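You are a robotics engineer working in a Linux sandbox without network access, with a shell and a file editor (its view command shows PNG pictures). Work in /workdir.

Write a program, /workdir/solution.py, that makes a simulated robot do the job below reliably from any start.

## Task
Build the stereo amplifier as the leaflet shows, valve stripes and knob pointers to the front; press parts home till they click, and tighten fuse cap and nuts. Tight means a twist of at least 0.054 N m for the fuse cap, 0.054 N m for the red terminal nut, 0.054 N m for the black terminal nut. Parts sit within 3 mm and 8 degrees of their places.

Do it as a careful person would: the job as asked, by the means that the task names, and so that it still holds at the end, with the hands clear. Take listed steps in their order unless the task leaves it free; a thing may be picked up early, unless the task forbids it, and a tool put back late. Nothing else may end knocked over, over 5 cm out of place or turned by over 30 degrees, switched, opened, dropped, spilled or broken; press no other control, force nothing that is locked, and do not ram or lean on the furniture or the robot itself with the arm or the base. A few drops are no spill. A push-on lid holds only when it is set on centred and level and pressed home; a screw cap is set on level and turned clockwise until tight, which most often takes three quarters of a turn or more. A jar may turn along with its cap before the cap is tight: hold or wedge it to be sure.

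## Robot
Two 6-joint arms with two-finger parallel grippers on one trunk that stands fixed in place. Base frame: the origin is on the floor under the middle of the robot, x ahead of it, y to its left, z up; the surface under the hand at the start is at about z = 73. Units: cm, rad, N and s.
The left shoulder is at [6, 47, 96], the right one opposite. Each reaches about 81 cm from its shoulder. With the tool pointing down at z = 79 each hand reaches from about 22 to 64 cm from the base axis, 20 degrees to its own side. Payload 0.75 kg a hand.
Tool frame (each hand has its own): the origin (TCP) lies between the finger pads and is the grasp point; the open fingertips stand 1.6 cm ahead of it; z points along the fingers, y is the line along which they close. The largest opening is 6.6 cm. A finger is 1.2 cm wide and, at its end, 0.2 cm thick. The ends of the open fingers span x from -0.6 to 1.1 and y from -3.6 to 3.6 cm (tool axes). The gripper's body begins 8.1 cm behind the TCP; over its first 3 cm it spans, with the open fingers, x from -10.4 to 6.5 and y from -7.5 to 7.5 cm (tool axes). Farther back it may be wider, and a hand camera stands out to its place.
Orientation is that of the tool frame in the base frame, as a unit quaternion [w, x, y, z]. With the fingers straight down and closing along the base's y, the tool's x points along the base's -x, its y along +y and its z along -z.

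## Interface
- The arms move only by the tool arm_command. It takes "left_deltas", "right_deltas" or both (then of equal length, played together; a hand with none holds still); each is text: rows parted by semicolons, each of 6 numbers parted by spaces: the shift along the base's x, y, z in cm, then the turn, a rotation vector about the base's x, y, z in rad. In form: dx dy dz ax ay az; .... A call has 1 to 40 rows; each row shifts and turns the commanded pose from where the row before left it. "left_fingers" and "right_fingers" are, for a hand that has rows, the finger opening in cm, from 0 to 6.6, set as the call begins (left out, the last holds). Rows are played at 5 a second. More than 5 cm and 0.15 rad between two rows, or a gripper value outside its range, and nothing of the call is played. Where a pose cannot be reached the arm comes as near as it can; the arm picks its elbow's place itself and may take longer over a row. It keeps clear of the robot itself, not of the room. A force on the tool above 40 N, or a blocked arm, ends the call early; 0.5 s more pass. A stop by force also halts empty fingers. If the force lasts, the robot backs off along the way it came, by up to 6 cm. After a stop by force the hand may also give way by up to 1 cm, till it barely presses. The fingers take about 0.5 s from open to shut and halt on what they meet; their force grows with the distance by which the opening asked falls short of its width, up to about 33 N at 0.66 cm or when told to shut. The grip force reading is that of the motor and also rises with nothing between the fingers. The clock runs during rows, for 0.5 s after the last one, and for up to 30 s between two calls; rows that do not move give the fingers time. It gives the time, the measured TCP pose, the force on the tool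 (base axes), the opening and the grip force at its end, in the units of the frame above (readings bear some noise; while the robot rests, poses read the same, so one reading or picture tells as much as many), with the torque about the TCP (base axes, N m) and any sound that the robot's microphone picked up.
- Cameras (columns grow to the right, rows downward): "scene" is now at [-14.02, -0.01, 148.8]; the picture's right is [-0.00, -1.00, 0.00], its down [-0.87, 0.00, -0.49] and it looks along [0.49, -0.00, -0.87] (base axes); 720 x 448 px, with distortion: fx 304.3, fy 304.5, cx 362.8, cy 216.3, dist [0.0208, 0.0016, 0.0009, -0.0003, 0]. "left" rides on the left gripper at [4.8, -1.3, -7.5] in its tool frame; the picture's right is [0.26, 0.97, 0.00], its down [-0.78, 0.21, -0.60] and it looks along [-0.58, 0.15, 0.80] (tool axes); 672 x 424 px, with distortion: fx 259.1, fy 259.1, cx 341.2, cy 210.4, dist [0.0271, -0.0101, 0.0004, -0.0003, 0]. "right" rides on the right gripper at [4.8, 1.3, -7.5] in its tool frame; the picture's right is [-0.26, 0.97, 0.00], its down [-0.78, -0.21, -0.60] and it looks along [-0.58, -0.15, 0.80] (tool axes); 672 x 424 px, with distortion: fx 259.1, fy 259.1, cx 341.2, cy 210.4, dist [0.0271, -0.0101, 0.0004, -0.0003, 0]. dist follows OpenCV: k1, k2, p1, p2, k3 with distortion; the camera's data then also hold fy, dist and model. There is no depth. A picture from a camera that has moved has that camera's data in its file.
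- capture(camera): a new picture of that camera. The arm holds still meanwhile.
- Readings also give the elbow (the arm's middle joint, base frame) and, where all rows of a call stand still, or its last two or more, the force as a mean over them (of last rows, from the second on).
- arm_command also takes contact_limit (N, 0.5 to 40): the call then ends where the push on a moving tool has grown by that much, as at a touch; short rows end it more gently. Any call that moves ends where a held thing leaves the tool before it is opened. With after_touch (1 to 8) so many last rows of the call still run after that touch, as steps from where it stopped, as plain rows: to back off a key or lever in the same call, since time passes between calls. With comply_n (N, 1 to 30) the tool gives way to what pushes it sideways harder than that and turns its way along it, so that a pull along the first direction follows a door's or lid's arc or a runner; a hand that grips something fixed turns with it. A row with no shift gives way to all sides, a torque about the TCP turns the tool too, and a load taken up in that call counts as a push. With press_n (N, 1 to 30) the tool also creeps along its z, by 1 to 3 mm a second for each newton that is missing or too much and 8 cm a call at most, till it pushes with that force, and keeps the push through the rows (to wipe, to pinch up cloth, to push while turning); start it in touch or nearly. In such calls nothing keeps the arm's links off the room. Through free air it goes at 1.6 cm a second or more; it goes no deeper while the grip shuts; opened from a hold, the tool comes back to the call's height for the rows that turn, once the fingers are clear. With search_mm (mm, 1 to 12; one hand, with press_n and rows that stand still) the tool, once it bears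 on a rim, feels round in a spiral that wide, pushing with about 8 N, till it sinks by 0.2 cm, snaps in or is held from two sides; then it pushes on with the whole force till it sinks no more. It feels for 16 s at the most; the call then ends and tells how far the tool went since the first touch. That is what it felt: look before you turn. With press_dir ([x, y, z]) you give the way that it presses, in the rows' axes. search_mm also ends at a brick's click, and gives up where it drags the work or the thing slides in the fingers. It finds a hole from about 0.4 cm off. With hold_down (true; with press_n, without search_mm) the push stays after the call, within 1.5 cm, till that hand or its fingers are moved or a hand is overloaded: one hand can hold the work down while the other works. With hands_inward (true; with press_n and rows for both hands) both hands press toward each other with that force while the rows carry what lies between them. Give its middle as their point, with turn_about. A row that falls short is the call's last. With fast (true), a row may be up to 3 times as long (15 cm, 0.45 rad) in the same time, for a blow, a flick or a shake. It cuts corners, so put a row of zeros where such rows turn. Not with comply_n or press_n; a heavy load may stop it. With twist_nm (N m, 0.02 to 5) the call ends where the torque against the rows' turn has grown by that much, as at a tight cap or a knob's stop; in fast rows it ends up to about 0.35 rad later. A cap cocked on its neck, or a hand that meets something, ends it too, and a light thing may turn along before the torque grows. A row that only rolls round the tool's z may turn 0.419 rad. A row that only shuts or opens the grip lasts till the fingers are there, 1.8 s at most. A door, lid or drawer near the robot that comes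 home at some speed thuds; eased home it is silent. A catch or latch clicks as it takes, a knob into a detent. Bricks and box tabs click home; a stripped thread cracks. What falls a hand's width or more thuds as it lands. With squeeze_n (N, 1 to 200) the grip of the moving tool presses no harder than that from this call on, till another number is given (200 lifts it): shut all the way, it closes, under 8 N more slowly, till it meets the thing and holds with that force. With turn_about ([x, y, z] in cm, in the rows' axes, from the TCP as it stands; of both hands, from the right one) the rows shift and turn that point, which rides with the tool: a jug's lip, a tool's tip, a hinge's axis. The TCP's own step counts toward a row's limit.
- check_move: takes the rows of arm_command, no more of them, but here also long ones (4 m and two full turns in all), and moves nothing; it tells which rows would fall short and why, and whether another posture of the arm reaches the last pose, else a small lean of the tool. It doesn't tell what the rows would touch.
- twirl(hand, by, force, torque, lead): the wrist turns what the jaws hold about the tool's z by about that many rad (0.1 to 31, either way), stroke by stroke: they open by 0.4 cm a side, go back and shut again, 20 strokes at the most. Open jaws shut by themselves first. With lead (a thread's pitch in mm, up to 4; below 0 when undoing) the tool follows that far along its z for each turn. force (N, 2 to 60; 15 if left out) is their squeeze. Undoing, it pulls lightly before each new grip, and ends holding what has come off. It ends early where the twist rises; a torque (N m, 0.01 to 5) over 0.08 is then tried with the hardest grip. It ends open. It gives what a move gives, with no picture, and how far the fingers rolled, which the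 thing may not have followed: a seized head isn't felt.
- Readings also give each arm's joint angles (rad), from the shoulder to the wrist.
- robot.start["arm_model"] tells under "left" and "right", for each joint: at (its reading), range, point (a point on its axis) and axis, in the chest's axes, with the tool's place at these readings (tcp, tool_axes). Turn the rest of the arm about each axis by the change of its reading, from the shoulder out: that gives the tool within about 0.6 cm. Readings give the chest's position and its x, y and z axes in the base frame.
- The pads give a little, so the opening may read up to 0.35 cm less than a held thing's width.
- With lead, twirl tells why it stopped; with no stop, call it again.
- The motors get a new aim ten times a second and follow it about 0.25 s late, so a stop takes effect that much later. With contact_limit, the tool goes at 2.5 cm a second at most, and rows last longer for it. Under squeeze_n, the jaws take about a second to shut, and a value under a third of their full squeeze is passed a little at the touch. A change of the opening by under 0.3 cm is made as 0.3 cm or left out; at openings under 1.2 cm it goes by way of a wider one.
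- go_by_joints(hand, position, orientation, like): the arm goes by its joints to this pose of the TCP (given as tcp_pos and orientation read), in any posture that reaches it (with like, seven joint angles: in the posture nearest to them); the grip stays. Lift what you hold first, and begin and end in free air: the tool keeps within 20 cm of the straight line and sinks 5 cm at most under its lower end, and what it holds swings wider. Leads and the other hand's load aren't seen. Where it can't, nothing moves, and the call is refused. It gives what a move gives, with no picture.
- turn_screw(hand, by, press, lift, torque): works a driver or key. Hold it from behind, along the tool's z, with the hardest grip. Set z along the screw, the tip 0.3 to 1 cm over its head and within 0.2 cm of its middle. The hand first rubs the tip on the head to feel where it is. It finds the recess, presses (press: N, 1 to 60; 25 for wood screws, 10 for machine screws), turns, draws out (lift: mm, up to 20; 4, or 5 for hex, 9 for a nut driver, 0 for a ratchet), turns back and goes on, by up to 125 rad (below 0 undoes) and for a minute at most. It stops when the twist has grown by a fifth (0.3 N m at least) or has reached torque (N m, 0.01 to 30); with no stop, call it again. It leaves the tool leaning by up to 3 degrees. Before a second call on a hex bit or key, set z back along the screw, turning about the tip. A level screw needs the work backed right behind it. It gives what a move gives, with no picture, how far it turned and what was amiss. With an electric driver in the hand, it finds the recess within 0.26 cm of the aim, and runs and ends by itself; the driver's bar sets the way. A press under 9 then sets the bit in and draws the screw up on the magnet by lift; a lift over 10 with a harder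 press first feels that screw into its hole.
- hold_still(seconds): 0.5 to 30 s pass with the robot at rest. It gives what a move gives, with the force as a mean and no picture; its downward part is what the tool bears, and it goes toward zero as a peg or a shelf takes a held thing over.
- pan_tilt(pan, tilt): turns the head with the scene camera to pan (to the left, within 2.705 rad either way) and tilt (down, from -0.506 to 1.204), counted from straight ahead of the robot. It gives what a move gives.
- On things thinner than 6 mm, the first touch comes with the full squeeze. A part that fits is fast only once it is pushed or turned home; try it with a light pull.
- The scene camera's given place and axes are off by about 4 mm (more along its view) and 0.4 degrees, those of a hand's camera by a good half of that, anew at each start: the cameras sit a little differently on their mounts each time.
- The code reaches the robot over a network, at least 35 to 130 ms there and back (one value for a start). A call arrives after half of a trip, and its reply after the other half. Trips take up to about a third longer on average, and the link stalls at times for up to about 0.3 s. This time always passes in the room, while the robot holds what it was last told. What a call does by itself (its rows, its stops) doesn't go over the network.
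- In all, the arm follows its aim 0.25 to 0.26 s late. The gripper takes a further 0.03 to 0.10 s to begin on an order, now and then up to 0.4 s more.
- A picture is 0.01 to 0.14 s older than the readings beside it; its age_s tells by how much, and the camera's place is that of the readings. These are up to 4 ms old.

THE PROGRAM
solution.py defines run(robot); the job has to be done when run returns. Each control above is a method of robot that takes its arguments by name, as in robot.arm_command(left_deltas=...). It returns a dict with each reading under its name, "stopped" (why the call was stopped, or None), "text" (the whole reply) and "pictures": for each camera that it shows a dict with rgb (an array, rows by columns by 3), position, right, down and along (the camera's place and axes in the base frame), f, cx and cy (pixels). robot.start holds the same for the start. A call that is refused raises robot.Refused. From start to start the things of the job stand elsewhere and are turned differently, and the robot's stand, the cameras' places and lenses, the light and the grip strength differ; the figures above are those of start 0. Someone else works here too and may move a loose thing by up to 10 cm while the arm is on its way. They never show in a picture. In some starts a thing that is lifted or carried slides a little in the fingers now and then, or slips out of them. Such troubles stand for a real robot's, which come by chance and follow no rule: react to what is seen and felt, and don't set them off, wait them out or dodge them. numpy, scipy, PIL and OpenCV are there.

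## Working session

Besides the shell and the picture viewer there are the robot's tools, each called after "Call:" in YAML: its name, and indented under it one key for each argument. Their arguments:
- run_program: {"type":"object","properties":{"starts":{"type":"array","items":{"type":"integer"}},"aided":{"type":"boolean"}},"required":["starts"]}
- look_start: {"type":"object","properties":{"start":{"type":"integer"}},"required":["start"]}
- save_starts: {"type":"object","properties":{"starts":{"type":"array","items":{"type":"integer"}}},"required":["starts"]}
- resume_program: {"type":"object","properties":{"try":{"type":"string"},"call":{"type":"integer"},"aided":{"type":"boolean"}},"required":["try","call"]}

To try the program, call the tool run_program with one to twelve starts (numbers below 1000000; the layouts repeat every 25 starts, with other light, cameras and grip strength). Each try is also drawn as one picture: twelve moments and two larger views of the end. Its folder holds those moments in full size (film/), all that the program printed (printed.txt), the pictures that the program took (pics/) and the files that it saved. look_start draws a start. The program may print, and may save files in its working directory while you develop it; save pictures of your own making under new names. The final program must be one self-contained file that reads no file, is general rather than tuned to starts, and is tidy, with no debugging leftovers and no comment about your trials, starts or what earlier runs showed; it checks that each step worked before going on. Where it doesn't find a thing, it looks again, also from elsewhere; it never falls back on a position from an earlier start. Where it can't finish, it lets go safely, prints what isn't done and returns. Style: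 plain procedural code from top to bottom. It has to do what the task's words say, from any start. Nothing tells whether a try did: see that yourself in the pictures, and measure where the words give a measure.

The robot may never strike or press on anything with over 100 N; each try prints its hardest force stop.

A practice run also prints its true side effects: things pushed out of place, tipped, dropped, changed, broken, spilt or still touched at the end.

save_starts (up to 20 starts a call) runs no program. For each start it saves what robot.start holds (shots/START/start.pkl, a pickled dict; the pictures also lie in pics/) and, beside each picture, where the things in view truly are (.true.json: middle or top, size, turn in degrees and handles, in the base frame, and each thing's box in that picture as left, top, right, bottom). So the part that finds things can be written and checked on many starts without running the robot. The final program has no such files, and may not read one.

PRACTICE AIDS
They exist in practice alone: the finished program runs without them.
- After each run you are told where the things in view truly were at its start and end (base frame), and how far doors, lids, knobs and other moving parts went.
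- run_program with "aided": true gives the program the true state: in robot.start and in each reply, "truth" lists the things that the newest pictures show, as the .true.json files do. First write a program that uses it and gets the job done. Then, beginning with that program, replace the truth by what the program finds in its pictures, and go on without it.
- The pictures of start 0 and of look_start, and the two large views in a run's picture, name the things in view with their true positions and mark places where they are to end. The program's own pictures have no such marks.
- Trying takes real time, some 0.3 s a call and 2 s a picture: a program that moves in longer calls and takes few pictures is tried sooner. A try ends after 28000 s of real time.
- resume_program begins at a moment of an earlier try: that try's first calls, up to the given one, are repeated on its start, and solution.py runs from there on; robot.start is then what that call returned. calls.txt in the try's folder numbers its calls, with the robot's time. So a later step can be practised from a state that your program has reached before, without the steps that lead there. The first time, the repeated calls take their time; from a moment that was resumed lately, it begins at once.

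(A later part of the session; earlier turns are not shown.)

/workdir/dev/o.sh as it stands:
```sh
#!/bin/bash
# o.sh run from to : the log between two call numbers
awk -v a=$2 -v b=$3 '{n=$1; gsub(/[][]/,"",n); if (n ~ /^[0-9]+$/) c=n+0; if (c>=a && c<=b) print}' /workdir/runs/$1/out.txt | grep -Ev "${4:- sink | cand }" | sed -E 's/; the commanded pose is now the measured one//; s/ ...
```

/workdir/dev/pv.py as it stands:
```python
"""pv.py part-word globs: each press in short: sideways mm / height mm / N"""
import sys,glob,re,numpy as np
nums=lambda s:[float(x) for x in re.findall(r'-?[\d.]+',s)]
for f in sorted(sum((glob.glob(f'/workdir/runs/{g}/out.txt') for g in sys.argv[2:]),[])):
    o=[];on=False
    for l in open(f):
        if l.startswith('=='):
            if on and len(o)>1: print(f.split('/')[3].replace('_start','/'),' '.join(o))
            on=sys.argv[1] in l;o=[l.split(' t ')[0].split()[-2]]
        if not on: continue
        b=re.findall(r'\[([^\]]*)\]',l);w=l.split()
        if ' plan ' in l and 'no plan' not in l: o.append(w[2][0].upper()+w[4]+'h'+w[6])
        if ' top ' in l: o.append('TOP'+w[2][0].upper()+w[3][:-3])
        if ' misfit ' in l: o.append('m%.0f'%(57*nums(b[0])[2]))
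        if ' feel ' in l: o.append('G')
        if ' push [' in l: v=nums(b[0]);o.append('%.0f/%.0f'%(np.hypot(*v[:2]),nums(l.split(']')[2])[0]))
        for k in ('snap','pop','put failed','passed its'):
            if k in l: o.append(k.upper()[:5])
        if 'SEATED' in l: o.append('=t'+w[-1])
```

Call:
run_program:
  starts: [42,51,57,62,86,28,29,33,35,39,41,44]
  aided: true

```text
start 42: the program ran to its end; ended at 2998 s after 1735 calls; force stops 1, the hardest at 40 N; side effects: none; picture: runs/033_start42/film.png
truly, at the start (base frame, cm): cartridge fuse middle [60.7, -35.5, 75.6], turned -90.0 degrees; output valve middle [60.7, 39.0, 78.9], turned -115.0 degrees; rectifier valve middle [60.7, 24.0, 79.4], turned -70.0 degrees; output valve middle [60.7, 31.5, 78.9], turned -55.0 degrees; small driver valve middle [60.7, -23.0, 77.3], turned -75.0 degrees; valve shield middle [42.0, -23.8, 75.4], turned -16.0 degrees; smoothing capacitor middle [40.3, 5.4, 75.5], turned -79.0 degrees; output transformer middle [43.6, 41.4, 76.6], turned 27.0 degrees; pointer knob middle [42.7, 33.5, 75.0], turned -50.0 degrees; small driver valve middle [60.7, -29.5, 77.3], turned -120.0 degrees; valve shield middle [55.3, -30.6, 75.4], turned -147.0 degrees; smoothing capacitor middle [40.5, 19.4, 75.5], turned -53.0 degrees; output transformer middle [33.2, -24.6, 76.3], turned 180.0 degrees; pointer knob middle [42.7, 25.5, 75.0], turned -145.0 degrees; red terminal nut middle [53.6, -22.0, 74.8], turned 72.0 degrees; black terminal nut middle [41.8, -45.1, 73.8], turned -103.0 degrees
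truly, at the end (base frame, cm): output valve middle [53.3, 10.6, 84.0], turned -90.0 degrees; rectifier valve middle [53.3, 0.1, 84.5], turned -90.0 degrees; output valve middle [53.3, -10.4, 84.0], turned -90.0 degrees; valve shield middle [50.7, -5.2, 82.4], turned -151.0 degrees; smoothing capacitor middle [60.3, -6.9, 82.1], turned 170.0 degrees; output transformer middle [60.3, 13.4, 82.5], turned 90.0 degrees; pointer knob middle [47.4, 9.9, 80.6], turned -90.0 degrees; valve shield middle [50.7, 5.4, 82.4], turned -146.0 degrees; smoothing capacitor middle [60.3, 7.1, 82.1], turned -169.0 degrees; output transformer middle [60.3, -13.2, 82.5], turned -90.0 degrees; pointer knob middle [47.3, -9.7, 80.6], turned -93.0 degrees; red terminal nut middle [51.5, 15.1, 80.8], turned 132.0 degrees; black terminal nut middle [46.9, 15.1, 80.8], turned -154.0 degrees; fuse cap middle [46.9, 0.1, 81.6], turned -164.0 degrees; pilot lamp jewel middle [49.1, -14.9, 80.4], turned -90.0 degrees

start 51: the program ran to its end; ended at 3377 s after 1865 calls; force stops 0; side effects: none; picture: runs/033_start51/film.png
truly, at the start (base frame, cm): cartridge fuse middle [60.7, -35.5, 75.6], turned -90.0 degrees; output valve middle [60.7, 39.0, 78.9], turned -115.0 degrees; rectifier valve middle [60.7, 24.0, 79.4], turned -70.0 degrees; output valve middle [60.7, 31.5, 78.9], turned -55.0 degrees; small driver valve middle [60.7, -23.0, 77.3], turned -75.0 degrees; valve shield middle [55.8, -20.6, 75.4], turned 36.0 degrees; smoothing capacitor middle [48.6, 31.2, 75.5], turned 59.0 degrees; output transformer middle [48.1, 45.2, 76.4], turned 90.0 degrees; pointer knob middle [42.7, 33.5, 75.0], turned -50.0 degrees; small driver valve middle [60.7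, -29.5, 77.3], turned -120.0 degrees; valve shield middle [39.8, -17.7, 75.4], turned -9.0 degrees; smoothing capacitor middle [39.2, 17.3, 75.5], turned 66.0 degrees; output transformer middle [56.4, -44.6, 76.5], turned -90.0 degrees; pointer knob middle [42.7, 25.5, 75.0], turned -145.0 degrees; red terminal nut middle [44.8, -27.8, 74.8], turned -135.0 degrees; black terminal nut middle [39.2, -45.8, 73.8], turned -110.0 degrees
truly, at the end (base frame, cm): output valve middle [53.3, 10.6, 84.0], turned -90.0 degrees; rectifier valve middle [53.3, 0.1, 84.5], turned -91.0 degrees; output valve middle [53.3, -10.4, 84.0], turned -90.0 degrees; valve shield middle [50.7, -5.2, 82.4], turned -180.0 degrees; smoothing capacitor middle [60.3, 7.1, 82.1], turned 179.0 degrees; output transformer middle [60.3, 13.4, 82.5], turned 90.0 degrees; pointer knob middle [47.3, 9.9, 80.6], turned -91.0 degrees; valve shield middle [50.7, 5.4, 82.4], turned -132.0 degrees; smoothing capacitor middle [60.3, -6.9, 82.1], turned 167.0 degrees; output transformer middle [60.3, -13.2, 82.5], turned -91.0 degrees; pointer knob middle [47.4, -9.7, 80.6], turned -94.0 degrees; red terminal nut middle [51.5, 15.1, 80.8], turned 173.0 degrees; black terminal nut middle [46.9, 15.1, 80.8], turned -156.0 degrees; fuse cap middle [46.9, 0.1, 81.6], turned -161.0 degrees; pilot lamp jewel middle [49.1, -14.9, 80.4], turned -151.0 degrees

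start 57: the program ran to its end; ended at 3015 s after 1691 calls; force stops 0; side effects: none; picture: runs/033_start57/film.png
truly, at the start (base frame, cm): cartridge fuse middle [60.7, -35.5, 75.6], turned -90.0 degrees; output valve middle [60.7, 39.0, 78.9], turned -115.0 degrees; rectifier valve middle [60.7, 24.0, 79.4], turned -70.0 degrees; output valve middle [60.7, 31.5, 78.9], turned -55.0 degrees; small driver valve middle [60.7, -23.0, 77.3], turned -75.0 degrees; valve shield middle [53.0, -22.4, 75.4], turned 83.0 degrees; smoothing capacitor middle [53.9, 30.9, 75.5], turned 50.0 degrees; output transformer middle [52.1, 42.7, 76.7], turned 90.0 degrees; pointer knob middle [42.7, 33.5, 75.0], turned -50.0 degrees; small driver valve middle [60.7, -29.5, 77.3], turned -120.0 degrees; valve shield middle [54.8, -30.5, 75.4], turned 41.0 degrees; smoothing capacitor middle [52.0, 24.2, 75.5], turned -7.0 degrees; output transformer middle [40.4, -41.8, 76.6], turned -98.0 degrees; pointer knob middle [42.7, 25.5, 75.0], turned -145.0 degrees; red terminal nut middle [47.1, -28.2, 74.8], turned -69.0 degrees; black terminal nut middle [48.3, -47.3, 73.8], turned -64.0 degrees
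truly, at the end (base frame, cm): output valve middle [53.3, 10.5, 84.0], turned -90.0 degrees; rectifier valve middle [53.4, 0.0, 84.5], turned -90.0 degrees; output valve middle [53.4, -10.5, 84.0], turned -93.0 degrees; valve shield middle [50.7, 5.3, 82.4], turned -17.0 degrees; smoothing capacitor middle [60.3, 7.0, 82.1], turned -154.0 degrees; output transformer middle [60.3, 13.3, 82.5], turned 90.0 degrees; pointer knob middle [47.4, 9.8, 80.6], turned -90.0 degrees; valve shield middle [50.8, -5.3, 82.4], turned 173.0 degrees; smoothing capacitor middle [60.4, -7.0, 82.1], turned -132.0 degrees; output transformer middle [60.4, -13.3, 82.5], turned -91.0 degrees; pointer knob middle [47.4, -9.8, 80.6], turned -89.0 degrees; red terminal nut middle [51.5, 15.0, 80.8], turned 169.0 degrees; black terminal nut middle [46.9, 15.0, 80.8], turned -100.0 degrees; fuse cap middle [47.0, 0.0, 81.6], turned -73.0 degrees; pilot lamp jewel middle [49.2, -15.0, 80.4], turned -170.0 degrees

start 62: the program ran to its end; ended at 3254 s after 1881 calls; force stops 0; side effects: none; picture: runs/033_start62/film.png
truly, at the start (base frame, cm): cartridge fuse middle [60.7, -35.5, 75.6], turned -90.0 degrees; output valve middle [60.7, 39.0, 78.9], turned -115.0 degrees; rectifier valve middle [60.7, 24.0, 79.4], turned -70.0 degrees; output valve middle [60.7, 31.5, 78.9], turned -55.0 degrees; small driver valve middle [60.7, -23.0, 77.3], turned -75.0 degrees; valve shield middle [39.3, -4.3, 75.4], turned -94.0 degrees; smoothing capacitor middle [44.0, 20.1, 75.5], turned 16.0 degrees; output transformer middle [40.8, 41.4, 76.6], turned 38.0 degrees; pointer knob middle [42.7, 33.5, 75.0], turned -50.0 degrees; small driver valve middle [60.7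, -29.5, 77.3], turned -120.0 degrees; valve shield middle [56.3, -33.3, 75.4], turned 22.0 degrees; smoothing capacitor middle [51.7, 22.5, 76.9], turned -90.0 degrees; output transformer middle [58.9, -47.6, 76.0], turned -101.0 degrees; pointer knob middle [42.7, 25.5, 75.0], turned -145.0 degrees; red terminal nut middle [39.8, -29.9, 74.8], turned 159.0 degrees; black terminal nut middle [35.7, -42.2, 74.8], turned 112.0 degrees
truly, at the end (base frame, cm): output valve middle [53.3, 10.5, 84.0], turned -90.0 degrees; rectifier valve middle [53.3, 0.0, 84.5], turned -90.0 degrees; output valve middle [53.3, -10.5, 84.0], turned -90.0 degrees; valve shield middle [50.7, -5.3, 82.4], turned -164.0 degrees; smoothing capacitor middle [60.3, 7.1, 82.1], turned -169.0 degrees; output transformer middle [60.3, 13.4, 82.5], turned 91.0 degrees; pointer knob middle [47.3, 9.8, 80.6], turned -87.0 degrees; valve shield middle [50.7, 5.3, 82.4], turned 135.0 degrees; smoothing capacitor middle [60.3, -6.9, 82.1], turned -73.0 degrees; output transformer middle [60.3, -13.2, 82.5], turned -91.0 degrees; pointer knob middle [47.3, -9.8, 80.6], turned -96.0 degrees; red terminal nut middle [51.5, 15.0, 80.8], turned 84.0 degrees; black terminal nut middle [46.9, 15.0, 80.8], turned 68.0 degrees; fuse cap middle [46.9, 0.0, 81.6], turned 165.0 degrees; pilot lamp jewel middle [49.1, -15.0, 80.4], turned 32.0 degrees

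start 86: the program ran to its end; ended at 3052 s after 1689 calls; force stops 0; side effects: none; picture: runs/033_start86/film.png
truly, at the start (base frame, cm): cartridge fuse middle [60.7, -35.5, 75.6], turned -90.0 degrees; output valve middle [60.7, 39.0, 78.9], turned -115.0 degrees; rectifier valve middle [60.7, 24.0, 79.4], turned -70.0 degrees; output valve middle [60.7, 31.5, 78.9], turned -55.0 degrees; small driver valve middle [60.7, -23.0, 77.3], turned -75.0 degrees; valve shield middle [42.3, -8.2, 75.4], turned 0.0 degrees; smoothing capacitor middle [39.4, 12.0, 75.5], turned -35.0 degrees; output transformer middle [33.6, 36.7, 76.4], turned 180.0 degrees; pointer knob middle [42.7, 33.5, 75.0], turned -50.0 degrees; small driver valve middle [60.7, -29.5, 77.3], turned -120.0 degrees; valve shield middle [39.8, -20.4, 75.4], turned -3.0 degrees; smoothing capacitor middle [40.3, 18.8, 75.5], turned -121.0 degrees; output transformer middle [49.5, -46.3, 76.2], turned -90.0 degrees; pointer knob middle [42.7, 25.5, 75.0], turned -145.0 degrees; red terminal nut middle [49.8, -31.9, 74.8], turned 86.0 degrees; black terminal nut middle [40.1, -47.3, 73.8], turned 99.0 degrees
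truly, at the end (base frame, cm): output valve middle [53.4, 10.6, 84.0], turned -90.0 degrees; rectifier valve middle [53.4, 0.1, 84.5], turned -91.0 degrees; output valve middle [53.4, -10.4, 84.0], turned -90.0 degrees; valve shield middle [50.8, 5.4, 82.4], turned -138.0 degrees; smoothing capacitor middle [60.4, -6.9, 82.1], turned 163.0 degrees; output transformer middle [60.4, 13.4, 82.5], turned 90.0 degrees; pointer knob middle [47.4, 9.9, 80.6], turned -90.0 degrees; valve shield middle [50.8, -5.2, 82.4], turned -150.0 degrees; smoothing capacitor middle [60.4, 7.1, 82.1], turned -28.0 degrees; output transformer middle [60.4, -13.2, 82.5], turned -91.0 degrees; pointer knob middle [47.4, -9.7, 80.6], turned -91.0 degrees; red terminal nut middle [51.6, 15.1, 80.8], turned 146.0 degrees; black terminal nut middle [47.0, 15.1, 80.8], turned -22.0 degrees; fuse cap middle [47.0, 0.1, 81.6], turned -167.0 degrees; pilot lamp jewel middle [49.2, -14.9, 80.4], turned -29.0 degrees

start 28: the program ran to its end; ended at 3377 s after 1827 calls; force stops 0; side effects: none; picture: runs/033_start28/film.png
truly, at the start (base frame, cm): cartridge fuse middle [45.7, -25.5, 75.6], turned -90.0 degrees; output valve middle [45.7, 49.0, 78.9], turned -115.0 degrees; rectifier valve middle [45.7, 34.0, 79.4], turned -70.0 degrees; output valve middle [45.7, 41.5, 78.9], turned -55.0 degrees; small driver valve middle [45.7, -13.0, 77.3], turned -75.0 degrees; valve shield middle [32.4, -15.6, 75.4], turned -70.0 degrees; smoothing capacitor middle [37.0, 42.1, 75.5], turned 16.0 degrees; output transformer middle [32.2, 52.3, 76.6], turned 89.0 degrees; pointer knob middle [27.7, 43.5, 75.0], turned -50.0 degrees; small driver valve middle [45.7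, -19.5, 77.3], turned -120.0 degrees; valve shield middle [39.5, -21.9, 75.4], turned -36.0 degrees; smoothing capacitor middle [25.1, 24.4, 75.5], turned -25.0 degrees; output transformer middle [53.2, -37.0, 75.6], turned 39.0 degrees; pointer knob middle [29.4, 36.8, 75.0], turned -156.0 degrees; red terminal nut middle [30.5, -21.7, 74.8], turned -33.0 degrees; black terminal nut middle [31.5, -33.6, 74.8], turned -44.0 degrees
truly, at the end (base frame, cm): output valve middle [38.4, 20.5, 84.0], turned -90.0 degrees; rectifier valve middle [38.4, 10.0, 84.5], turned -91.0 degrees; output valve middle [38.4, -0.5, 84.0], turned -90.0 degrees; valve shield middle [35.8, 15.3, 82.4], turned -118.0 degrees; smoothing capacitor middle [45.4, 3.0, 82.1], turned 80.0 degrees; output transformer middle [45.4, 23.3, 82.5], turned 91.0 degrees; pointer knob middle [32.4, 19.8, 80.6], turned -91.0 degrees; valve shield middle [35.8, 4.7, 82.4], turned -12.0 degrees; smoothing capacitor middle [45.4, 17.0, 82.1], turned 138.0 degrees; output transformer middle [45.4, -3.3, 82.5], turned -90.0 degrees; pointer knob middle [32.5, 0.2, 80.6], turned -90.0 degrees; red terminal nut middle [36.6, 25.0, 80.8], turned -138.0 degrees; black terminal nut middle [32.0, 25.0, 80.8], turned 51.0 degrees; fuse cap middle [32.0, 10.0, 81.6], turned -105.0 degrees; pilot lamp jewel middle [34.2, -5.0, 80.4], turned -51.0 degrees; amplifier chassis middle [39.2, 10.0, 79.8], turned -90.0 degrees

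start 29: the program ran to its end; ended at 3064 s after 1740 calls; force stops 2, the hardest at 40 N; side effects: none; picture: runs/033_start29/film.png
truly, at the start (base frame, cm): cartridge fuse middle [55.7, -35.5, 75.6], turned -90.0 degrees; output valve middle [55.7, 39.0, 78.9], turned -115.0 degrees; rectifier valve middle [55.7, 24.0, 79.4], turned -70.0 degrees; output valve middle [55.7, 31.5, 78.9], turned -55.0 degrees; small driver valve middle [55.7, -23.0, 77.3], turned -75.0 degrees; valve shield middle [34.8, -9.9, 75.4], turned -137.0 degrees; smoothing capacitor middle [35.4, 4.4, 75.5], turned 72.0 degrees; output transformer middle [46.5, 44.5, 76.6], turned 90.0 degrees; pointer knob middle [36.6, 32.0, 75.0], turned 175.0 degrees; small driver valve middle [55.7, -29.5, 77.3], turned -120.0 degrees; valve shield middle [35.2, -19.5, 75.4], turned -57.0 degrees; smoothing capacitor middle [44.9, 22.1, 75.5], turned -69.0 degrees; output transformer middle [64.4, -40.7, 76.3], turned 0.0 degrees; pointer knob middle [37.7, 25.5, 75.0], turned -145.0 degrees; red terminal nut middle [51.4, -34.0, 74.8], turned 66.0 degrees; black terminal nut middle [34.1, -48.0, 73.8], turned 135.0 degrees
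truly, at the end (base frame, cm): output valve middle [48.4, 10.5, 84.0], turned -90.0 degrees; rectifier valve middle [48.3, 0.0, 84.5], turned -90.0 degrees; output valve middle [48.3, -10.5, 84.0], turned -90.0 degrees; valve shield middle [45.8, 5.3, 82.4], turned 179.0 degrees; smoothing capacitor middle [55.3, -7.0, 82.1], turned -127.0 degrees; output transformer middle [55.4, 13.3, 82.5], turned 90.0 degrees; pointer knob middle [42.4, 9.8, 80.6], turned -90.0 degrees; valve shield middle [45.7, -5.3, 82.4], turned 130.0 degrees; smoothing capacitor middle [55.4, 7.0, 82.1], turned 82.0 degrees; output transformer middle [55.3, -13.3, 82.5], turned -90.0 degrees; pointer knob middle [42.4, -9.8, 80.6], turned -89.0 degrees; red terminal nut middle [46.6, 15.0, 80.8], turned 157.0 degrees; black terminal nut middle [42.0, 15.0, 80.8], turned -6.0 degrees; fuse cap middle [41.9, 0.0, 81.6], turned -76.0 degrees; pilot lamp jewel middle [44.1, -15.0, 80.4], turned 165.0 degrees

start 33: the program ran to its end; ended at 3166 s after 1757 calls; force stops 0; side effects: none; picture: runs/033_start33/film.png
truly, at the start (base frame, cm): cartridge fuse middle [55.7, -35.5, 75.6], turned -90.0 degrees; output valve middle [55.7, 39.0, 78.9], turned -115.0 degrees; rectifier valve middle [55.7, 24.0, 79.4], turned -70.0 degrees; output valve middle [55.7, 31.5, 78.9], turned -55.0 degrees; small driver valve middle [55.7, -23.0, 77.3], turned -75.0 degrees; valve shield middle [45.6, -21.8, 75.4], turned -164.0 degrees; smoothing capacitor middle [45.4, 32.0, 75.5], turned -95.0 degrees; output transformer middle [64.2, 36.9, 76.3], turned 0.0 degrees; pointer knob middle [37.7, 33.5, 75.0], turned -50.0 degrees; small driver valve middle [55.7, -29.5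, 77.3], turned -120.0 degrees; valve shield middle [47.0, -27.9, 75.4], turned -116.0 degrees; smoothing capacitor middle [34.9, 7.1, 75.5], turned -39.0 degrees; output transformer middle [27.2, -21.9, 76.2], turned -180.0 degrees; pointer knob middle [37.4, 26.6, 75.0], turned 178.0 degrees; red terminal nut middle [52.5, -35.3, 74.8], turned 122.0 degrees; black terminal nut middle [55.8, -46.9, 73.8], turned 29.0 degrees
truly, at the end (base frame, cm): output valve middle [48.3, 10.5, 84.0], turned -90.0 degrees; rectifier valve middle [48.3, 0.0, 84.5], turned -90.0 degrees; output valve middle [48.4, -10.5, 84.0], turned -90.0 degrees; valve shield middle [45.7, 5.3, 82.4], turned -149.0 degrees; smoothing capacitor middle [55.3, 7.0, 82.1], turned 81.0 degrees; output transformer middle [55.3, 13.3, 82.5], turned 90.0 degrees; pointer knob middle [42.3, 9.8, 80.6], turned -91.0 degrees; valve shield middle [45.8, -5.3, 82.4], turned -150.0 degrees; smoothing capacitor middle [55.4, -7.0, 82.1], turned 62.0 degrees; output transformer middle [55.4, -13.3, 82.5], turned -90.0 degrees; pointer knob middle [42.4, -9.8, 80.6], turned -93.0 degrees; red terminal nut middle [46.5, 15.0, 80.8], turned -146.0 degrees; black terminal nut middle [41.9, 15.0, 80.8], turned -58.0 degrees; fuse cap middle [41.9, 0.0, 81.6], turned -92.0 degrees; pilot lamp jewel middle [44.2, -15.0, 80.4], turned -73.0 degrees

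start 35: the program ran to its end; ended at 3040 s after 1740 calls; force stops 1, the hardest at 40 N; side effects: none; picture: runs/033_start35/film.png
truly, at the start (base frame, cm): cartridge fuse middle [45.7, -25.5, 75.6], turned -90.0 degrees; output valve middle [45.7, 49.0, 78.9], turned -115.0 degrees; rectifier valve middle [45.7, 34.0, 79.4], turned -70.0 degrees; output valve middle [45.7, 41.5, 78.9], turned -55.0 degrees; small driver valve middle [45.7, -13.0, 77.3], turned -75.0 degrees; valve shield middle [23.9, -20.4, 75.4], turned 98.0 degrees; smoothing capacitor middle [24.9, 18.2, 75.5], turned 66.0 degrees; output transformer middle [33.0, 52.8, 76.6], turned 93.0 degrees; pointer knob middle [27.7, 43.5, 75.0], turned -50.0 degrees; small driver valve middle [45.7, -19.5, 77.3], turned -120.0 degrees; valve shield middle [39.1, -22.5, 75.4], turned -89.0 degrees; smoothing capacitor middle [34.2, 34.3, 75.5], turned 45.0 degrees; output transformer middle [27.1, -30.6, 76.6], turned 3.0 degrees; pointer knob middle [27.7, 35.5, 75.0], turned -145.0 degrees; red terminal nut middle [25.7, -0.9, 74.8], turned -60.0 degrees; black terminal nut middle [57.2, -27.3, 73.8], turned -60.0 degrees
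truly, at the end (base frame, cm): output valve middle [38.4, 20.5, 84.0], turned -90.0 degrees; rectifier valve middle [38.4, 10.0, 84.5], turned -90.0 degrees; output valve middle [38.4, -0.5, 84.0], turned -90.0 degrees; valve shield middle [35.8, 4.7, 82.4], turned -35.0 degrees; smoothing capacitor middle [45.4, 3.0, 82.1], turned 159.0 degrees; output transformer middle [45.4, 23.3, 82.5], turned 90.0 degrees; pointer knob middle [32.4, 19.8, 80.6], turned -92.0 degrees; valve shield middle [35.8, 15.3, 82.4], turned 171.0 degrees; smoothing capacitor middle [45.4, 17.0, 82.1], turned 171.0 degrees; output transformer middle [45.4, -3.3, 82.5], turned -91.0 degrees; pointer knob middle [32.5, 0.2, 80.6], turned -91.0 degrees; red terminal nut middle [36.6, 25.0, 80.8], turned -89.0 degrees; black terminal nut middle [32.0, 25.0, 80.8], turned -82.0 degrees; fuse cap middle [32.0, 10.0, 81.6], turned -58.0 degrees; pilot lamp jewel middle [34.2, -5.0, 80.4], turned -25.0 degrees; amplifier chassis middle [39.2, 10.0, 79.8], turned -90.0 degrees

start 39: the program ran to its end; ended at 3064 s after 1743 calls; force stops 0; side effects: none; picture: runs/033_start39/film.png
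truly, at the start (base frame, cm): cartridge fuse middle [45.7, -25.5, 75.6], turned -90.0 degrees; output valve middle [45.7, 49.0, 78.9], turned -115.0 degrees; rectifier valve middle [45.7, 34.0, 79.4], turned -70.0 degrees; output valve middle [45.7, 41.5, 78.9], turned -55.0 degrees; small driver valve middle [45.7, -13.0, 77.3], turned -75.0 degrees; valve shield middle [24.1, 2.9, 75.4], turned -86.0 degrees; smoothing capacitor middle [39.6, 39.7, 75.5], turned -95.0 degrees; output transformer middle [54.3, 46.1, 76.3], turned 0.0 degrees; pointer knob middle [28.8, 44.6, 75.0], turned 0.0 degrees; small driver valve middle [45.7, -19.5, 77.3], turned -120.0 degrees; valve shield middle [35.9, -22.6, 75.4], turned -82.0 degrees; smoothing capacitor middle [34.6, 33.5, 75.5], turned -112.0 degrees; output transformer middle [40.3, -32.1, 76.9], turned 50.0 degrees; pointer knob middle [27.7, 35.5, 75.0], turned -145.0 degrees; red terminal nut middle [40.1, -22.0, 74.8], turned 92.0 degrees; black terminal nut middle [48.9, -29.8, 74.8], turned -81.0 degrees
truly, at the end (base frame, cm): output valve middle [38.4, 20.5, 84.0], turned -90.0 degrees; rectifier valve middle [38.4, 10.0, 84.5], turned -90.0 degrees; output valve middle [38.4, -0.5, 84.0], turned -91.0 degrees; valve shield middle [35.8, 15.3, 82.4], turned 170.0 degrees; smoothing capacitor middle [45.4, 3.0, 82.1], turned -168.0 degrees; output transformer middle [45.4, 23.3, 82.5], turned 91.0 degrees; pointer knob middle [32.5, 19.8, 80.6], turned -91.0 degrees; valve shield middle [35.8, 4.7, 82.4], turned -134.0 degrees; smoothing capacitor middle [45.4, 17.0, 82.1], turned 42.0 degrees; output transformer middle [45.4, -3.3, 82.5], turned 90.0 degrees; pointer knob middle [32.4, 0.2, 80.6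], turned -90.0 degrees; red terminal nut middle [36.6, 25.0, 80.8], turned 25.0 degrees; black terminal nut middle [32.0, 25.0, 80.8], turned -120.0 degrees; fuse cap middle [32.0, 10.0, 81.6], turned -74.0 degrees; pilot lamp jewel middle [34.2, -5.0, 80.4], turned -49.0 degrees; amplifier chassis middle [39.2, 10.0, 79.8], turned -90.0 degrees

start 41: the program ran to its end; ended at 3783 s after 1984 calls; force stops 0; side effects: none; picture: runs/033_start41/film.png
truly, at the start (base frame, cm): cartridge fuse middle [45.7, -25.5, 75.6], turned -90.0 degrees; output valve middle [45.7, 49.0, 78.9], turned -115.0 degrees; rectifier valve middle [45.7, 34.0, 79.4], turned -70.0 degrees; output valve middle [45.7, 41.5, 78.9], turned -55.0 degrees; small driver valve middle [45.7, -13.0, 77.3], turned -75.0 degrees; valve shield middle [38.2, -16.7, 75.4], turned -142.0 degrees; smoothing capacitor middle [32.3, 29.9, 75.5], turned -84.0 degrees; output transformer middle [31.3, 54.9, 76.5], turned 90.0 degrees; pointer knob middle [27.7, 43.5, 75.0], turned -50.0 degrees; small driver valve middle [45.7, -19.5, 77.3], turned -120.0 degrees; valve shield middle [24.9, -2.3, 75.4], turned -164.0 degrees; smoothing capacitor middle [26.0, 21.3, 75.5], turned 71.0 degrees; output transformer middle [47.2, -37.7, 76.1], turned -112.0 degrees; pointer knob middle [27.7, 35.5, 75.0], turned -145.0 degrees; red terminal nut middle [25.5, -23.5, 74.8], turned -154.0 degrees; black terminal nut middle [25.9, -32.0, 74.8], turned 55.0 degrees
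truly, at the end (base frame, cm): output valve middle [38.3, 20.4, 84.0], turned -90.0 degrees; rectifier valve middle [38.4, 9.9, 84.5], turned -91.0 degrees; output valve middle [38.4, -0.6, 84.0], turned -93.0 degrees; valve shield middle [35.8, 4.6, 82.4], turned -31.0 degrees; smoothing capacitor middle [45.4, 16.9, 82.1], turned -169.0 degrees; output transformer middle [45.3, 23.2, 82.5], turned 91.0 degrees; pointer knob middle [32.4, 19.7, 80.6], turned -92.0 degrees; valve shield middle [35.8, 15.2, 82.4], turned -133.0 degrees; smoothing capacitor middle [45.4, 2.9, 82.1], turned 132.0 degrees; output transformer middle [45.4, -3.4, 82.5], turned -90.0 degrees; pointer knob middle [32.4, 0.1, 80.6], turned -90.0 degrees; red terminal nut middle [36.5, 24.9, 80.8], turned 87.0 degrees; black terminal nut middle [31.9, 24.9, 80.8], turned 147.0 degrees; fuse cap middle [32.0, 9.9, 81.6], turned -76.0 degrees; pilot lamp jewel middle [61.7, -29.0, 73.9], turned -73.0 degrees; amplifier chassis middle [39.2, 9.9, 79.8], turned -90.0 degrees

start 44: the program ran to its end; ended at 3088 s after 1746 calls; force stops 1, the hardest at 40 N; side effects: none; picture: runs/033_start44/film.png
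truly, at the start (base frame, cm): cartridge fuse middle [55.7, -35.5, 75.6], turned -90.0 degrees; output valve middle [55.7, 39.0, 78.9], turned -115.0 degrees; rectifier valve middle [55.7, 24.0, 79.4], turned -70.0 degrees; output valve middle [55.7, 31.5, 78.9], turned -55.0 degrees; small driver valve middle [55.7, -23.0, 77.3], turned -75.0 degrees; valve shield middle [42.1, -35.1, 75.4], turned 15.0 degrees; smoothing capacitor middle [35.4, -0.2, 75.5], turned -61.0 degrees; output transformer middle [43.6, 43.3, 76.6], turned 90.0 degrees; pointer knob middle [37.7, 33.5, 75.0], turned -50.0 degrees; small driver valve middle [55.7, -29.5, 77.3], turned -120.0 degrees; valve shield middle [50.2, -31.6, 75.4], turned -72.0 degrees; smoothing capacitor middle [34.7, 12.3, 75.5], turned -14.0 degrees; output transformer middle [43.9, -47.3, 76.1], turned -53.0 degrees; pointer knob middle [37.7, 25.5, 75.0], turned -145.0 degrees; red terminal nut middle [50.4, -36.0, 74.8], turned 150.0 degrees; black terminal nut middle [30.0, -25.1, 74.8], turned 156.0 degrees
truly, at the end (base frame, cm): output valve middle [48.0, 10.3, 84.0], turned -91.0 degrees; rectifier valve middle [48.0, -0.2, 84.5], turned -91.0 degrees; output valve middle [47.9, -10.7, 84.0], turned -89.0 degrees; valve shield middle [45.4, -5.5, 82.4], turned -136.0 degrees; smoothing capacitor middle [54.9, -7.3, 82.1], turned -116.0 degrees; output transformer middle [55.0, 13.0, 82.5], turned 90.0 degrees; pointer knob middle [42.1, 9.6, 80.6], turned -90.0 degrees; valve shield middle [45.4, 5.1, 82.4], turned -153.0 degrees; smoothing capacitor middle [55.0, 6.7, 82.1], turned 103.0 degrees; output transformer middle [54.9, -13.6, 82.5], turned -91.0 degrees; pointer knob middle [42.0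, -10.0, 80.6], turned -88.0 degrees; red terminal nut middle [46.3, 14.8, 80.8], turned 36.0 degrees; black terminal nut middle [41.7, 14.8, 80.8], turned 81.0 degrees; fuse cap middle [41.6, -0.2, 81.6], turned -161.0 degrees; pilot lamp jewel middle [43.7, -15.2, 80.4], turned 165.0 degrees
```

```bash
cd /workdir; cat dev/ov.sh; dev/ov.sh 033 2>&1 | cut -c1-200 | head -80
```

```text
#!/bin/bash
# overview of runs
for r in /workdir/runs/$1; do echo "#### $(basename $r)"; grep -E "^==|FAILED|put failed|SEARCH|no plan|Traceback|Error|stopped|pop|thud|crack|MOVED|INJECT| top |END|Not done|Had to|heard to${2:+|$2}" $r/out.txt | grep -Ev "torque grew|it sank and|push on the tool grew|touch" | sed -E "s/^== ([a-z]+) ([a-z]+).* ([0-9]+) t .*/|\1\2@\3/; s/^ +//; s/\(the readings.*//; s/; the commanded.*//; s/views reach//" | cut -c1-130 | tr '\n' ' ' | sed 's/|/\n/g' | awk 'NF>1{if(p)print ""; print; p=0} NF==1{printf "%s ",$1; p=1}'; echo; done
#### 033
grep: /workdir/runs/033/out.txt: No such file or directory
```

```bash
cd /workdir; dev/ov.sh '033_*' 2>&1 | sed -E 's/([a-z]+@[0-9]+ ){2,}$//' | grep -v '^ *$' | cut -c1-260 | head -90
```

```text
#### 033_start28
87 SEARCH 26  100 missing [] 
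cartridgefuse@87 [97] MOVED valve shield [32.4, -15.6, 75.4] 90 -> [32.8, -15.6, 75.4] 90 [97] MOVED smoothing capacitor [37.0, 42.1, 75.5] 90 -> [37.1, 42.4, 75.5] 90 
fusecap@152 [308] MOVED fuse cap [32.0, 10.0, 81.9] 0 -> [32.0, 10.0, 81.6] 0 
pilotlamp@333 
redterminal@385 [498] MOVED red terminal nut [36.6, 25.0, 81.3] 0 -> [36.6, 25.0, 81.0] 0 
blackterminal@544 [654] MOVED black terminal nut [32.0, 25.0, 81.3] 0 -> [32.0, 25.0, 81.0] 0 [666] MOVED smoothing capacitor [25.1, 24.4, 75.5] 90 -> [25.2, 24.2, 75.5] 90 
pointerknob@698 754 top left -15.00 
smoothingcapacitor@1001 [1033] MOVED smoothing capacitor [30.6, 34.4, 75.5] 90 -> [30.2, 34.7, 75.5] 90 
smoothingcapacitor@1191 
smalldriver@1249 [1339] MOVED black terminal nut [32.0, 25.0, 81.0] 0 -> [32.0, 24.9, 80.8] 0 
smalldriver@1360 [1416] MOVED red terminal nut [36.6, 25.0, 81.0] 0 -> [36.6, 24.9, 80.8] 0 1429 top left 0.00 
valveshield@1452 
valveshield@1539 1561 SEARCH 7  14 missing [] 
outputvalve@1761 END 1827 t 3377.1 cpu 147 
#### 033_start29
91 SEARCH 28  100 missing [] 
cartridgefuse@91 
fusecap@149 [227] MOVED fuse cap [42.0, 0.0, 81.9] 0 -> [42.0, 0.0, 81.6] 0 
pilotlamp@257 
redterminal@313 [420] MOVED output transformer [46.5, 44.5, 76.6] 110 -> [46.4, 44.7, 76.5] 110 [431] MOVED red terminal nut [46.6, 15.0, 81.3] 0 -> [46.6, 15.0, 81.0] 0 
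blackterminal@476 [603] MOVED black terminal nut [42.0, 15.0, 81.3] 0 -> [42.0, 15.0, 81.0] 0 
pointerknob@651 [695] MOVED black terminal nut [42.0, 15.0, 81.0] 0 -> [42.0, 15.1, 80.8] 0 
pointerknob@708 [746] MOVED output transformer [64.4, -40.7, 76.3] 95 -> [64.6, -40.7, 76.2] 94 775 top left 0.00 
outputtransformer@801 [824] ['stopped in row 4 (right hand): the force on the tool passed its limit at 40 N  [826] ['stopped in row 5 (right hand): the force on the tool passed its limit at 40 N  [886] MOVED red terminal nut [46.6, 15.0, 81.0] 0 -> [46.6, 15.1
outputtransformer@914 938 put failed 
smoothingcapacitor@1053 
smoothingcapacitor@1145 [1165] ['stopped in row 11 (left hand): the held thing left the tool 1166 put failed 
outputvalve@1672 END 1740 t 3064.3 cpu 141 
#### 033_start33
96 SEARCH 30  100 missing [] 
cartridgefuse@96 [112] MOVED cartridge fuse [55.7, -35.5, 75.6] 0 -> [55.6, -35.5, 75.6] 4 
fusecap@172 [249] MOVED fuse cap [42.0, 0.0, 81.9] 0 -> [42.0, 0.0, 81.6] 0 
pilotlamp@285 
redterminal@346 [452] MOVED output transformer [64.2, 36.9, 76.3] 93 -> [64.4, 37.0, 76.3] 93 [457] MOVED red terminal nut [46.6, 15.0, 81.3] 0 -> [46.6, 15.0, 81.0] 0 
blackterminal@511 [554] MOVED red terminal nut [46.6, 15.0, 81.0] 0 -> [46.5, 15.0, 80.8] 0 [555] MOVED output transformer [27.2, -21.9, 76.2] 101 -> [27.0, -21.9, 76.1] 101 [607] MOVED black terminal nut [41.9, 15.0, 81.3] 0 -> [41.9, 15.0, 81.0] 0 
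pointerknob@647 
pointerknob@708 [711] MOVED output transformer [64.4, 37.0, 76.3] 93 -> [64.6, 37.0, 76.2] 92 768 top left 0.00 
smalldriver@1149 1230 top left -15.00 [1240] MOVED small driver valve [45.6, 5.1, 82.4] 6 -> [45.8, 5.0, 82.4] 6 [1242] MOVED small driver valve [45.8, 5.0, 82.4] 6 -> [45.6, 5.3, 82.3] 3 
outputvalve@1660 1736 top left -15.00 END 1757 t 3165.5 cpu 145 
#### 033_start35
91 SEARCH 28  100 missing [] 
cartridgefuse@91 
fusecap@147 [216] MOVED fuse cap [32.0, 10.0, 81.9] 0 -> [32.0, 10.0, 81.6] 0 
pilotlamp@239 [284] ['heard: pop'] 304 top right 0.00 [321] ['stopped in row 2 (right hand): the force on the tool passed its limit at 40 N  [340] ['heard: pop'] 
redterminal@382 [461] MOVED red terminal nut [36.6, 25.0, 81.3] 0 -> [36.6, 25.0, 81.0] 0 
blackterminal@505 [621] MOVED black terminal nut [32.0, 25.0, 81.3] 0 -> [32.0, 25.0, 81.0] 0 
pointerknob@666 
pointerknob@720 772 top left 0.00 
outputvalve@1678 END 1740 t 3039.7 cpu 135 
#### 033_start39
85 SEARCH 25  100 missing [] 
cartridgefuse@85 
fusecap@139 [212] MOVED fuse cap [32.0, 10.0, 81.9] 0 -> [32.0, 10.0, 81.6] 0 
pilotlamp@238 
redterminal@293 313 put failed [322] MOVED valve shield [35.9, -22.6, 75.4] 90 -> [35.7, -22.7, 75.4] 90 [352] MOVED red terminal nut [39.8, -22.0, 75.0] 19 -> [39.8, -22.2, 74.9] 18 [432] MOVED small driver valve [49.1, -20.2, 75.7] 112 -> [49.2, -19.8, 75.7]
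blackterminal@501 [616] MOVED black terminal nut [32.0, 25.0, 81.3] 0 -> [32.0, 25.0, 81.0] 0 
smalldriver@1231 1252 SEARCH 6  14 missing [] 
outputvalve@1682 END 1743 t 3063.5 cpu 149 
#### 033_start41
86 SEARCH 26  100 missing [] 
cartridgefuse@86 
fusecap@153 [223] MOVED fuse cap [32.0, 10.0, 81.9] 0 -> [32.0, 10.0, 81.6] 0 
pilotlamp@243 260 SEARCH 5  14 missing ['pilot lamp jewel'] 338 SEARCH 34  100 missing ['pilot lamp jewel'] 422 SEARCH 40  100 missing ['pilot lamp jewel'] 523 SEARCH 47  100 missing ['pilot lamp jewel'] STEP FAILED 
redterminal@523 [638] MOVED red terminal nut [36.6, 25.0, 81.3] 0 -> [36.6, 25.0, 81.0] 0 
blackterminal@684 [794] MOVED output transformer [31.3, 54.9, 76.5] 97 -> [31.3, 55.1, 76.4] 96 [810] MOVED red terminal nut [36.6, 25.0, 81.0] 0 -> [36.5, 24.9, 80.8] 0 [810] MOVED black terminal nut [32.0, 25.0, 81.3] 0 -> [31.9, 24.9, 81.0] 0 
pointerknob@856 923 top right 0.00 
smalldriver@1358 [1436] MOVED black terminal nut [31.9, 24.9, 81.0] 0 -> [32.0, 24.9, 80.8] 0 1467 top left 0.00 [1480] MOVED small driver valve [35.7, 15.0, 82.4] 6 -> [35.7, 15.2, 82.3] 1 
outputvalve@1917 END 1984 t 3782.8 cpu 212 
#### 033_start42
89 SEARCH 28  100 missing [] 
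cartridgefuse@89 
fusecap@158 [249] MOVED fuse cap [47.0, 0.0, 81.9] 0 -> [47.0, 0.0, 81.6] 0 
pilotlamp@285 342 top right 0.00 
redterminal@363 [484] MOVED red terminal nut [51.6, 15.0, 81.3] 0 -> [51.6, 15.0, 81.0] 0 
blackterminal@539 [620] MOVED black terminal nut [47.0, 15.0, 81.3] 0 -> [47.0, 15.0, 81.0] 0 [640] MOVED output transformer [33.2, -24.6, 76.3] 94 -> [32.9, -24.6, 76.3] 94 
pointerknob@665 729 top right -15.00 [760] ['heard: pop'] 
pointerknob@813 [826] MOVED pointer knob [42.7, 33.6, 75.0] 0 -> [42.9, 33.5, 75.1] 1 [855] MOVED red terminal nut [51.6, 15.0, 81.0] 0 -> [51.5, 15.0, 80.8] 0 [855] MOVED black terminal nut [47.0, 15.0, 81.0] 0 -> [46.9, 15.0, 80.8] 0 
outputtransformer@870 
outputtransformer@985 1005 SEARCH 7  14 missing [] 
valveshield@1317 [1350] MOVED small driver valve [50.7, 5.2, 82.4] 4 -> [50.8, 5.3, 82.4] 0 
valveshield@1384 
outputvalve@1458 [1495] MOVED output valve [60.7, 31.5, 78.9] 0 -> [60.7, 31.7, 79.0] 1 [1540] ['stopped in row 2 (left hand): the force on the tool passed its limit at 40 N  
rectifiervalve@1561 1641 top right -35.00 [1656] MOVED rectifier valve [53.3, 0.1, 84.7] 0 -> [53.3, -0.1, 84.6] 2 [1657] MOVED rectifier valve [53.3, -0.1, 84.6] 2 -> [53.3, 0.1, 84.5] 0 
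outputvalve@1668 END 1735 t 2997.8 cpu 130 
#### 033_start44
91 SEARCH 28  100 missing [] 
cartridgefuse@91 [105] MOVED valve shield [42.1, -35.1, 75.4] 90 -> [42.5, -35.1, 75.4] 90 [105] MOVED smoothing capacitor [35.4, -0.2, 75.5] 90 -> [35.5, -0.5, 75.5] 90 
fusecap@160 [240] MOVED fuse cap [42.0, 0.0, 81.9] 0 -> [42.0, 0.0, 81.6] 0 
pilotlamp@272 335 top right 0.00 
```

```bash
cd /workdir; python dev/pv.py "small" '033_*' | cut -c1-220;  python dev/pv.py "jewel" '033_*' | cut -c1-260
```

```text
033/28 5.3 R-35h1.1 0/8 m1 1/10 m1 0/11 m1 1/8 1/15 3/18 m7 0/9 SNAP 1/15 m5 =t5
033/28 -5.3 R-15h1.0 0/7 G m6 0/13 0/14 SNAP 1/17 m4 TOPL0 2/10 1/22 =t1
033/29 5.3 R-35h1.1 1/10 m1 0/10 SNAP 1/14 m2 =t2
033/29 -5.3 R-15h1.0 0/9 G m3 0/11 SNAP 0/14 m1 =t0
033/33 5.3 R-35h1.1 1/11 m1 1/10 1/17 SNAP 2/18 m6 TOPL-15 3/13 1/21 =t1
033/33 -5.3 R-15h1.0 0/11 m1 0/11 0/14 SNAP 1/16 m3 =t3
033/35 5.3 R-35h1.1 0/10 m0 0/14 SNAP 1/13 m2 =t1
033/35 -5.3 R-15h1.0 1/14 SNAP m1 =t1
033/39 5.3 R-35h1.1 1/12 G m2 1/12 m1 1/11 1/16 SNAP 2/18 m1 =t3
033/39 -5.3 R-115h1.6 R-60h1.2 1/9 m1 0/13 SNAP 1/13 m1 =t1
033/41 5.3 R-35h1.1 1/10 G m13 0/12 1/6 m1 1/10 2/17 SNAP 3/18 m5 TOPL0 1/12 1/19 =t0
033/41 -5.3 R-15h1.0 1/10 G m2 0/12 m0 0/10 0/7 1/14 m1 1/15 1/19 1/19 m3 1/13 0/17 SNAP 0/23 m1 =t1
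033/42 5.3 R-35h1.1 0/11 m2 1/10 2/15 3/20 m7 SNAP 1/9 m6 =t5
033/42 -5.3 R-15h1.0 0/9 G m9 1/15 SNAP 0/12 m1 =t0
033/44 5.3 R-35h1.1 1/9 m1 1/12 1/14 SNAP 3/17 m5 =t5
033/44 -5.3 R-15h1.0 0/10 G m9 SNAP 0/12 m1 =t0
033/51 5.3 R-35h1.1 3/9 m7 1/12 m2 1/13 m4 0/16 SNAP 1/18 m7 TOPL-25 1/13 2/21 =t2
033/51 -5.3 R-15h1.0 0/11 m1 0/9 0/15 SNAP 2/19 m7 TOPR-15 3/12 3/18 =t3
033/57 5.3 R-35h1.1 0/11 G m9 PUT F m1 R35h1.1 0/10 m1 1/12 SNAP 0/15 m2 =t1
033/57 -5.3 R-25h1.0 0/10 m1 0/11 0/14 SNAP 1/16 m2 =t2
033/62 5.3 R-35h1.1 1/9 m1 1/11 2/15 m7 1/11 m3 1/9 m2 1/9 2/14 m9 PUT F 3/12 G m2 R35h1.1 0/11 m1 0/9 m1 0/8 m1 0/8 0/14 3/17 m6 SNAP 2/9 m3 =t4
033/62 -5.3 R-15h1.0 1/7 m1 0/11 1/16 SNAP 1/21 m2 =t1
033/86 5.3 R-35h1.1 1/10 G m1 1/8 m1 0/12 SNAP 1/14 m3 =t3
033/86 -5.3 R-15h1.0 0/10 m1 0/9 1/15 SNAP 3/19 m6 TOPR-15 2/13 1/19 =t2
033/28 -15 R-53h0.5 m2 0/11 SNAP 0/16 m1 =t3.4]
033/29 -15 R-68h0.5 m1 1/13 SNAP 1/20 m6 =t3.8]
033/33 -15 R-45h0.4 1/12 G m1 SNAP 0/16 m1 =t0
033/35 -15 R-68h0.5 0/15 G m10 SNAP 0/14 POP m1 0/16 1/23 1/29 m0 SNAP TOPR0 1/11 1/16 1/26 1/28 PASSE 1/5 =t9.7] R-15h0.3 POP SNAP 1/7 m8 =t0.5]
033/39 -15 R-60h0.5 1/8 m1 1/11 SNAP 1/21 m2 =t2.0]
033/42 -15 R60h0.5 m1 0/12 0/19 SNAP 1/29 m1 TOPR0 1/15 1/19 =t4.2]
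033/44 -15 R68h0.5 1/12 m3 0/16 0/23 1/30 m3 0/14 0/24 1/31 m5 TOPR0 0/11 1/18 SNAP 0/21 =t2.8]
033/51 -15 R68h0.5 0/11 m1 0/12 0/18 0/29 m2 0/13 SNAP 0/20 m2 =t0
033/57 -15 R68h0.5 0/9 m0 0/14 SNAP 0/22 m1 =t2.7]
033/62 -15 R60h0.5 m1 1/12 0/18 1/26 m5 1/14 SNAP 0/21 m4 TOPR0 1/12 1/20 =t7.6] R-15h0.3 POP m1 0/9 SNAP 1/15 m5 =t3.4]
033/86 -15 R-115h0.8 R60h0.5 m1 1/13 0/20 1/27 m1 1/15 1/22 1/27 m1 TOPR0 1/15 SNAP 0/20 =t3.7]
```

```bash
cd /workdir; dev/ov.sh '033_start[4-8][1-7]' 2>&1 | sed -E 's/\[[0-9]+\] MOVED (red|black) terminal nut \[[0-9., -]+8[01]\.[0-9]\] 0 -> [^]]*\] 0 //g; s/\[[0-9]+\] MOVED fuse cap \[[0-9., -]+81.9\] 0 -> [^]]*\] 0 //; s/([a-z]+@[0-9]+ +)+$//' | awk '/033_start44/{p=1} p' | grep -v '^ *$' | cut -c1-330; dev/o.sh 033_start41 240 262 | head -30; grep -n cand runs/033_start41/out.txt | tail -12
```

```text
#### 033_start44
91 SEARCH 28  100 missing [] 
cartridgefuse@91 [105] MOVED valve shield [42.1, -35.1, 75.4] 90 -> [42.5, -35.1, 75.4] 90 [105] MOVED smoothing capacitor [35.4, -0.2, 75.5] 90 -> [35.5, -0.5, 75.5] 90 
pilotlamp@272 335 top right 0.00 
blackterminal@511 [583] MOVED output transformer [43.9, -47.3, 76.1] 90 -> [43.8, -47.5, 76.1] 90 
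pointerknob@635 721 top right 0.00 [739] ['heard: snap', 'stopped in row 2 (right hand): the force on the tool passed its limit at 40 N  [760] ['heard: pop'] [763] MOVED black terminal nut [42.0, 15.1, 80.8] 0 -> [42.0, 15.0, 81.0] 1 [770] MOVED black terminal nut [42.0, 15.0, 81.0] 1 -> [41.8, 14.9, 80.8] 0 [770] MOVED fuse cap
pointerknob@825 880 top left 0.00 
valveshield@1368 [1414] MOVED small driver valve [45.3, 4.9, 82.4] 4 -> [45.4, 5.1, 82.4] 1 
outputvalve@1505 1601 top right -15.00 
outputvalve@1685 END 1746 t 3087.5 cpu 135 
#### 033_start51
96 SEARCH 31  100 missing ['pilot lamp jewel'] 193 SEARCH 44  100 missing [] 
redterminal@438 [562] MOVED output transformer [48.1, 45.2, 76.4] 101 -> [48.0, 45.4, 76.4] 101 
blackterminal@616 [734] MOVED output transformer [56.4, -44.6, 76.5] 100 -> [56.3, -44.8, 76.5] 99 
smoothingcapacitor@1041 1138 put failed 
smoothingcapacitor@1205 1266 top left -35.00 [1276] MOVED smoothing capacitor [60.4, 7.1, 82.2] 0 -> [60.2, 7.2, 82.2] 3 
smalldriver@1286 1404 top left -25.00 [1414] MOVED small driver valve [50.6, 5.1, 82.4] 7 -> [50.7, 5.4, 82.3] 1 
smalldriver@1430 1496 top right -15.00 [1506] MOVED small driver valve [50.5, -5.4, 82.4] 7 -> [50.6, -5.3, 82.3] 3 
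outputvalve@1803 END 1865 t 3377.2 cpu 165 
#### 033_start57
92 SEARCH 28  100 missing [] 
cartridgefuse@92 [105] MOVED valve shield [53.0, -22.4, 75.4] 90 -> [53.3, -22.1, 75.4] 90 [105] MOVED smoothing capacitor [53.9, 30.9, 75.5] 90 -> [54.1, 31.1, 75.5] 90 
smalldriver@1094 1154 put failed 
valveshield@1298 1317 SEARCH 6  14 missing [] 
rectifiervalve@1532 1603 top left -35.00 [1620] MOVED rectifier valve [53.3, 0.0, 84.7] 0 -> [53.4, 0.0, 84.5] 0 
outputvalve@1629 END 1691 t 3015.3 cpu 129 
#### 033_start62
90 SEARCH 27  100 missing [] 
cartridgefuse@90 [103] MOVED valve shield [39.3, -4.3, 75.4] 90 -> [39.3, -4.7, 75.4] 90 [103] MOVED smoothing capacitor [44.0, 20.1, 75.5] 90 -> [44.3, 20.2, 75.5] 90 
pilotlamp@272 290 SEARCH 6  14 missing [] 346 top right 0.00 [378] ['heard: pop'] 
pointerknob@731 795 top right -15.00 
smalldriver@1198 1294 put failed 
outputvalve@1786 1855 top left -25.00 [1866] MOVED output valve [53.3, 10.5, 84.2] 0 -> [53.1, 10.5, 84.1] 3 [1868] MOVED output valve [53.1, 10.5, 84.1] 3 -> [53.3, 10.6, 84.0] 0 END 1881 t 3254.3 cpu 138 
#### 033_start86
96 SEARCH 30  100 missing [] 
pilotlamp@296 396 top right 0.00 
redterminal@419 [516] MOVED output transformer [33.6, 36.7, 76.4] 95 -> [33.4, 36.8, 76.4] 94 
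pointerknob@753 [798] MOVED output transformer [33.4, 36.8, 76.4] 94 -> [33.2, 36.8, 76.3] 93 
outputtransformer@871 [892] MOVED output transformer [49.5, -46.3, 76.2] 99 -> [49.4, -46.5, 76.2] 99 
smalldriver@1257 1320 top right -15.00 [1332] MOVED small driver valve [50.6, -5.5, 82.4] 6 -> [50.7, -5.3, 82.3] 2 
outputvalve@1627 END 1689 t 3052.0 cpu 128 
  243 inspect [241, 243] [0.73 0.51] d [0.2 -0.1 -2.9] [-0 -0 -0] [0.79 inf] [-6.4 0.0 2.3] t1 TRUE [-6.4 0.0 2.4] yaw -77.0 tilt 0
  243 SEATED True [0.2 0.4 1.3] TRUE [-6.4 0.0 2.4] yaw -77.0 tilt 0
== pilot lamp jewel -15 243 t 504.1 cpu 29
  248 inspect [246, 248] [0.48 0.44] d [-6.8 4.8 -2.9] [0 -1 10] [0.04 2.87] [15.2 -37.8 -5.6] t88 
  260 SEARCH 5 views reach 14 missing ['pilot lamp jewel']
847:      cand smoothing capacitor [-12.4 11.3 -3.7] t90 [0.40 0.79]
857:      cand smoothing capacitor [-2.7 23.9 -4.2] t88 [0.34 0.65]
868:      cand smoothing capacitor [-6.2 29.5 -2.3] t0 [0.77 0.87]
869:      cand smoothing capacitor [-6.6 29.2 -4.2] t87 [0.21 0.13]
870:      cand smoothing capacitor [-6.2 29.5 -2.3] t180 [0.69 0.79]
898:      cand smoothing capacitor [-12.3 35.5 -2.3] t1 [0.81 1.03]
899:      cand smoothing capacitor [-12.7 35.2 -4.2] t85 [0.14 0.12]
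900:      cand smoothing capacitor [-12.3 35.5 -2.3] t180 [0.72 0.94]
1042:      cand valve shield [-13.5 -12.3 -3.8] t90 [0.67 1.10]
1053:      cand valve shield [-12.0 -24.3 -3.8] t90 [0.66 1.05]
1054:      cand valve shield [-12.0 -23.3 -2.0] t178 [0.13 0.35]
1100:      cand valve shield [-0.1 -26.7 -3.8] t90 [0.67 1.08]
```

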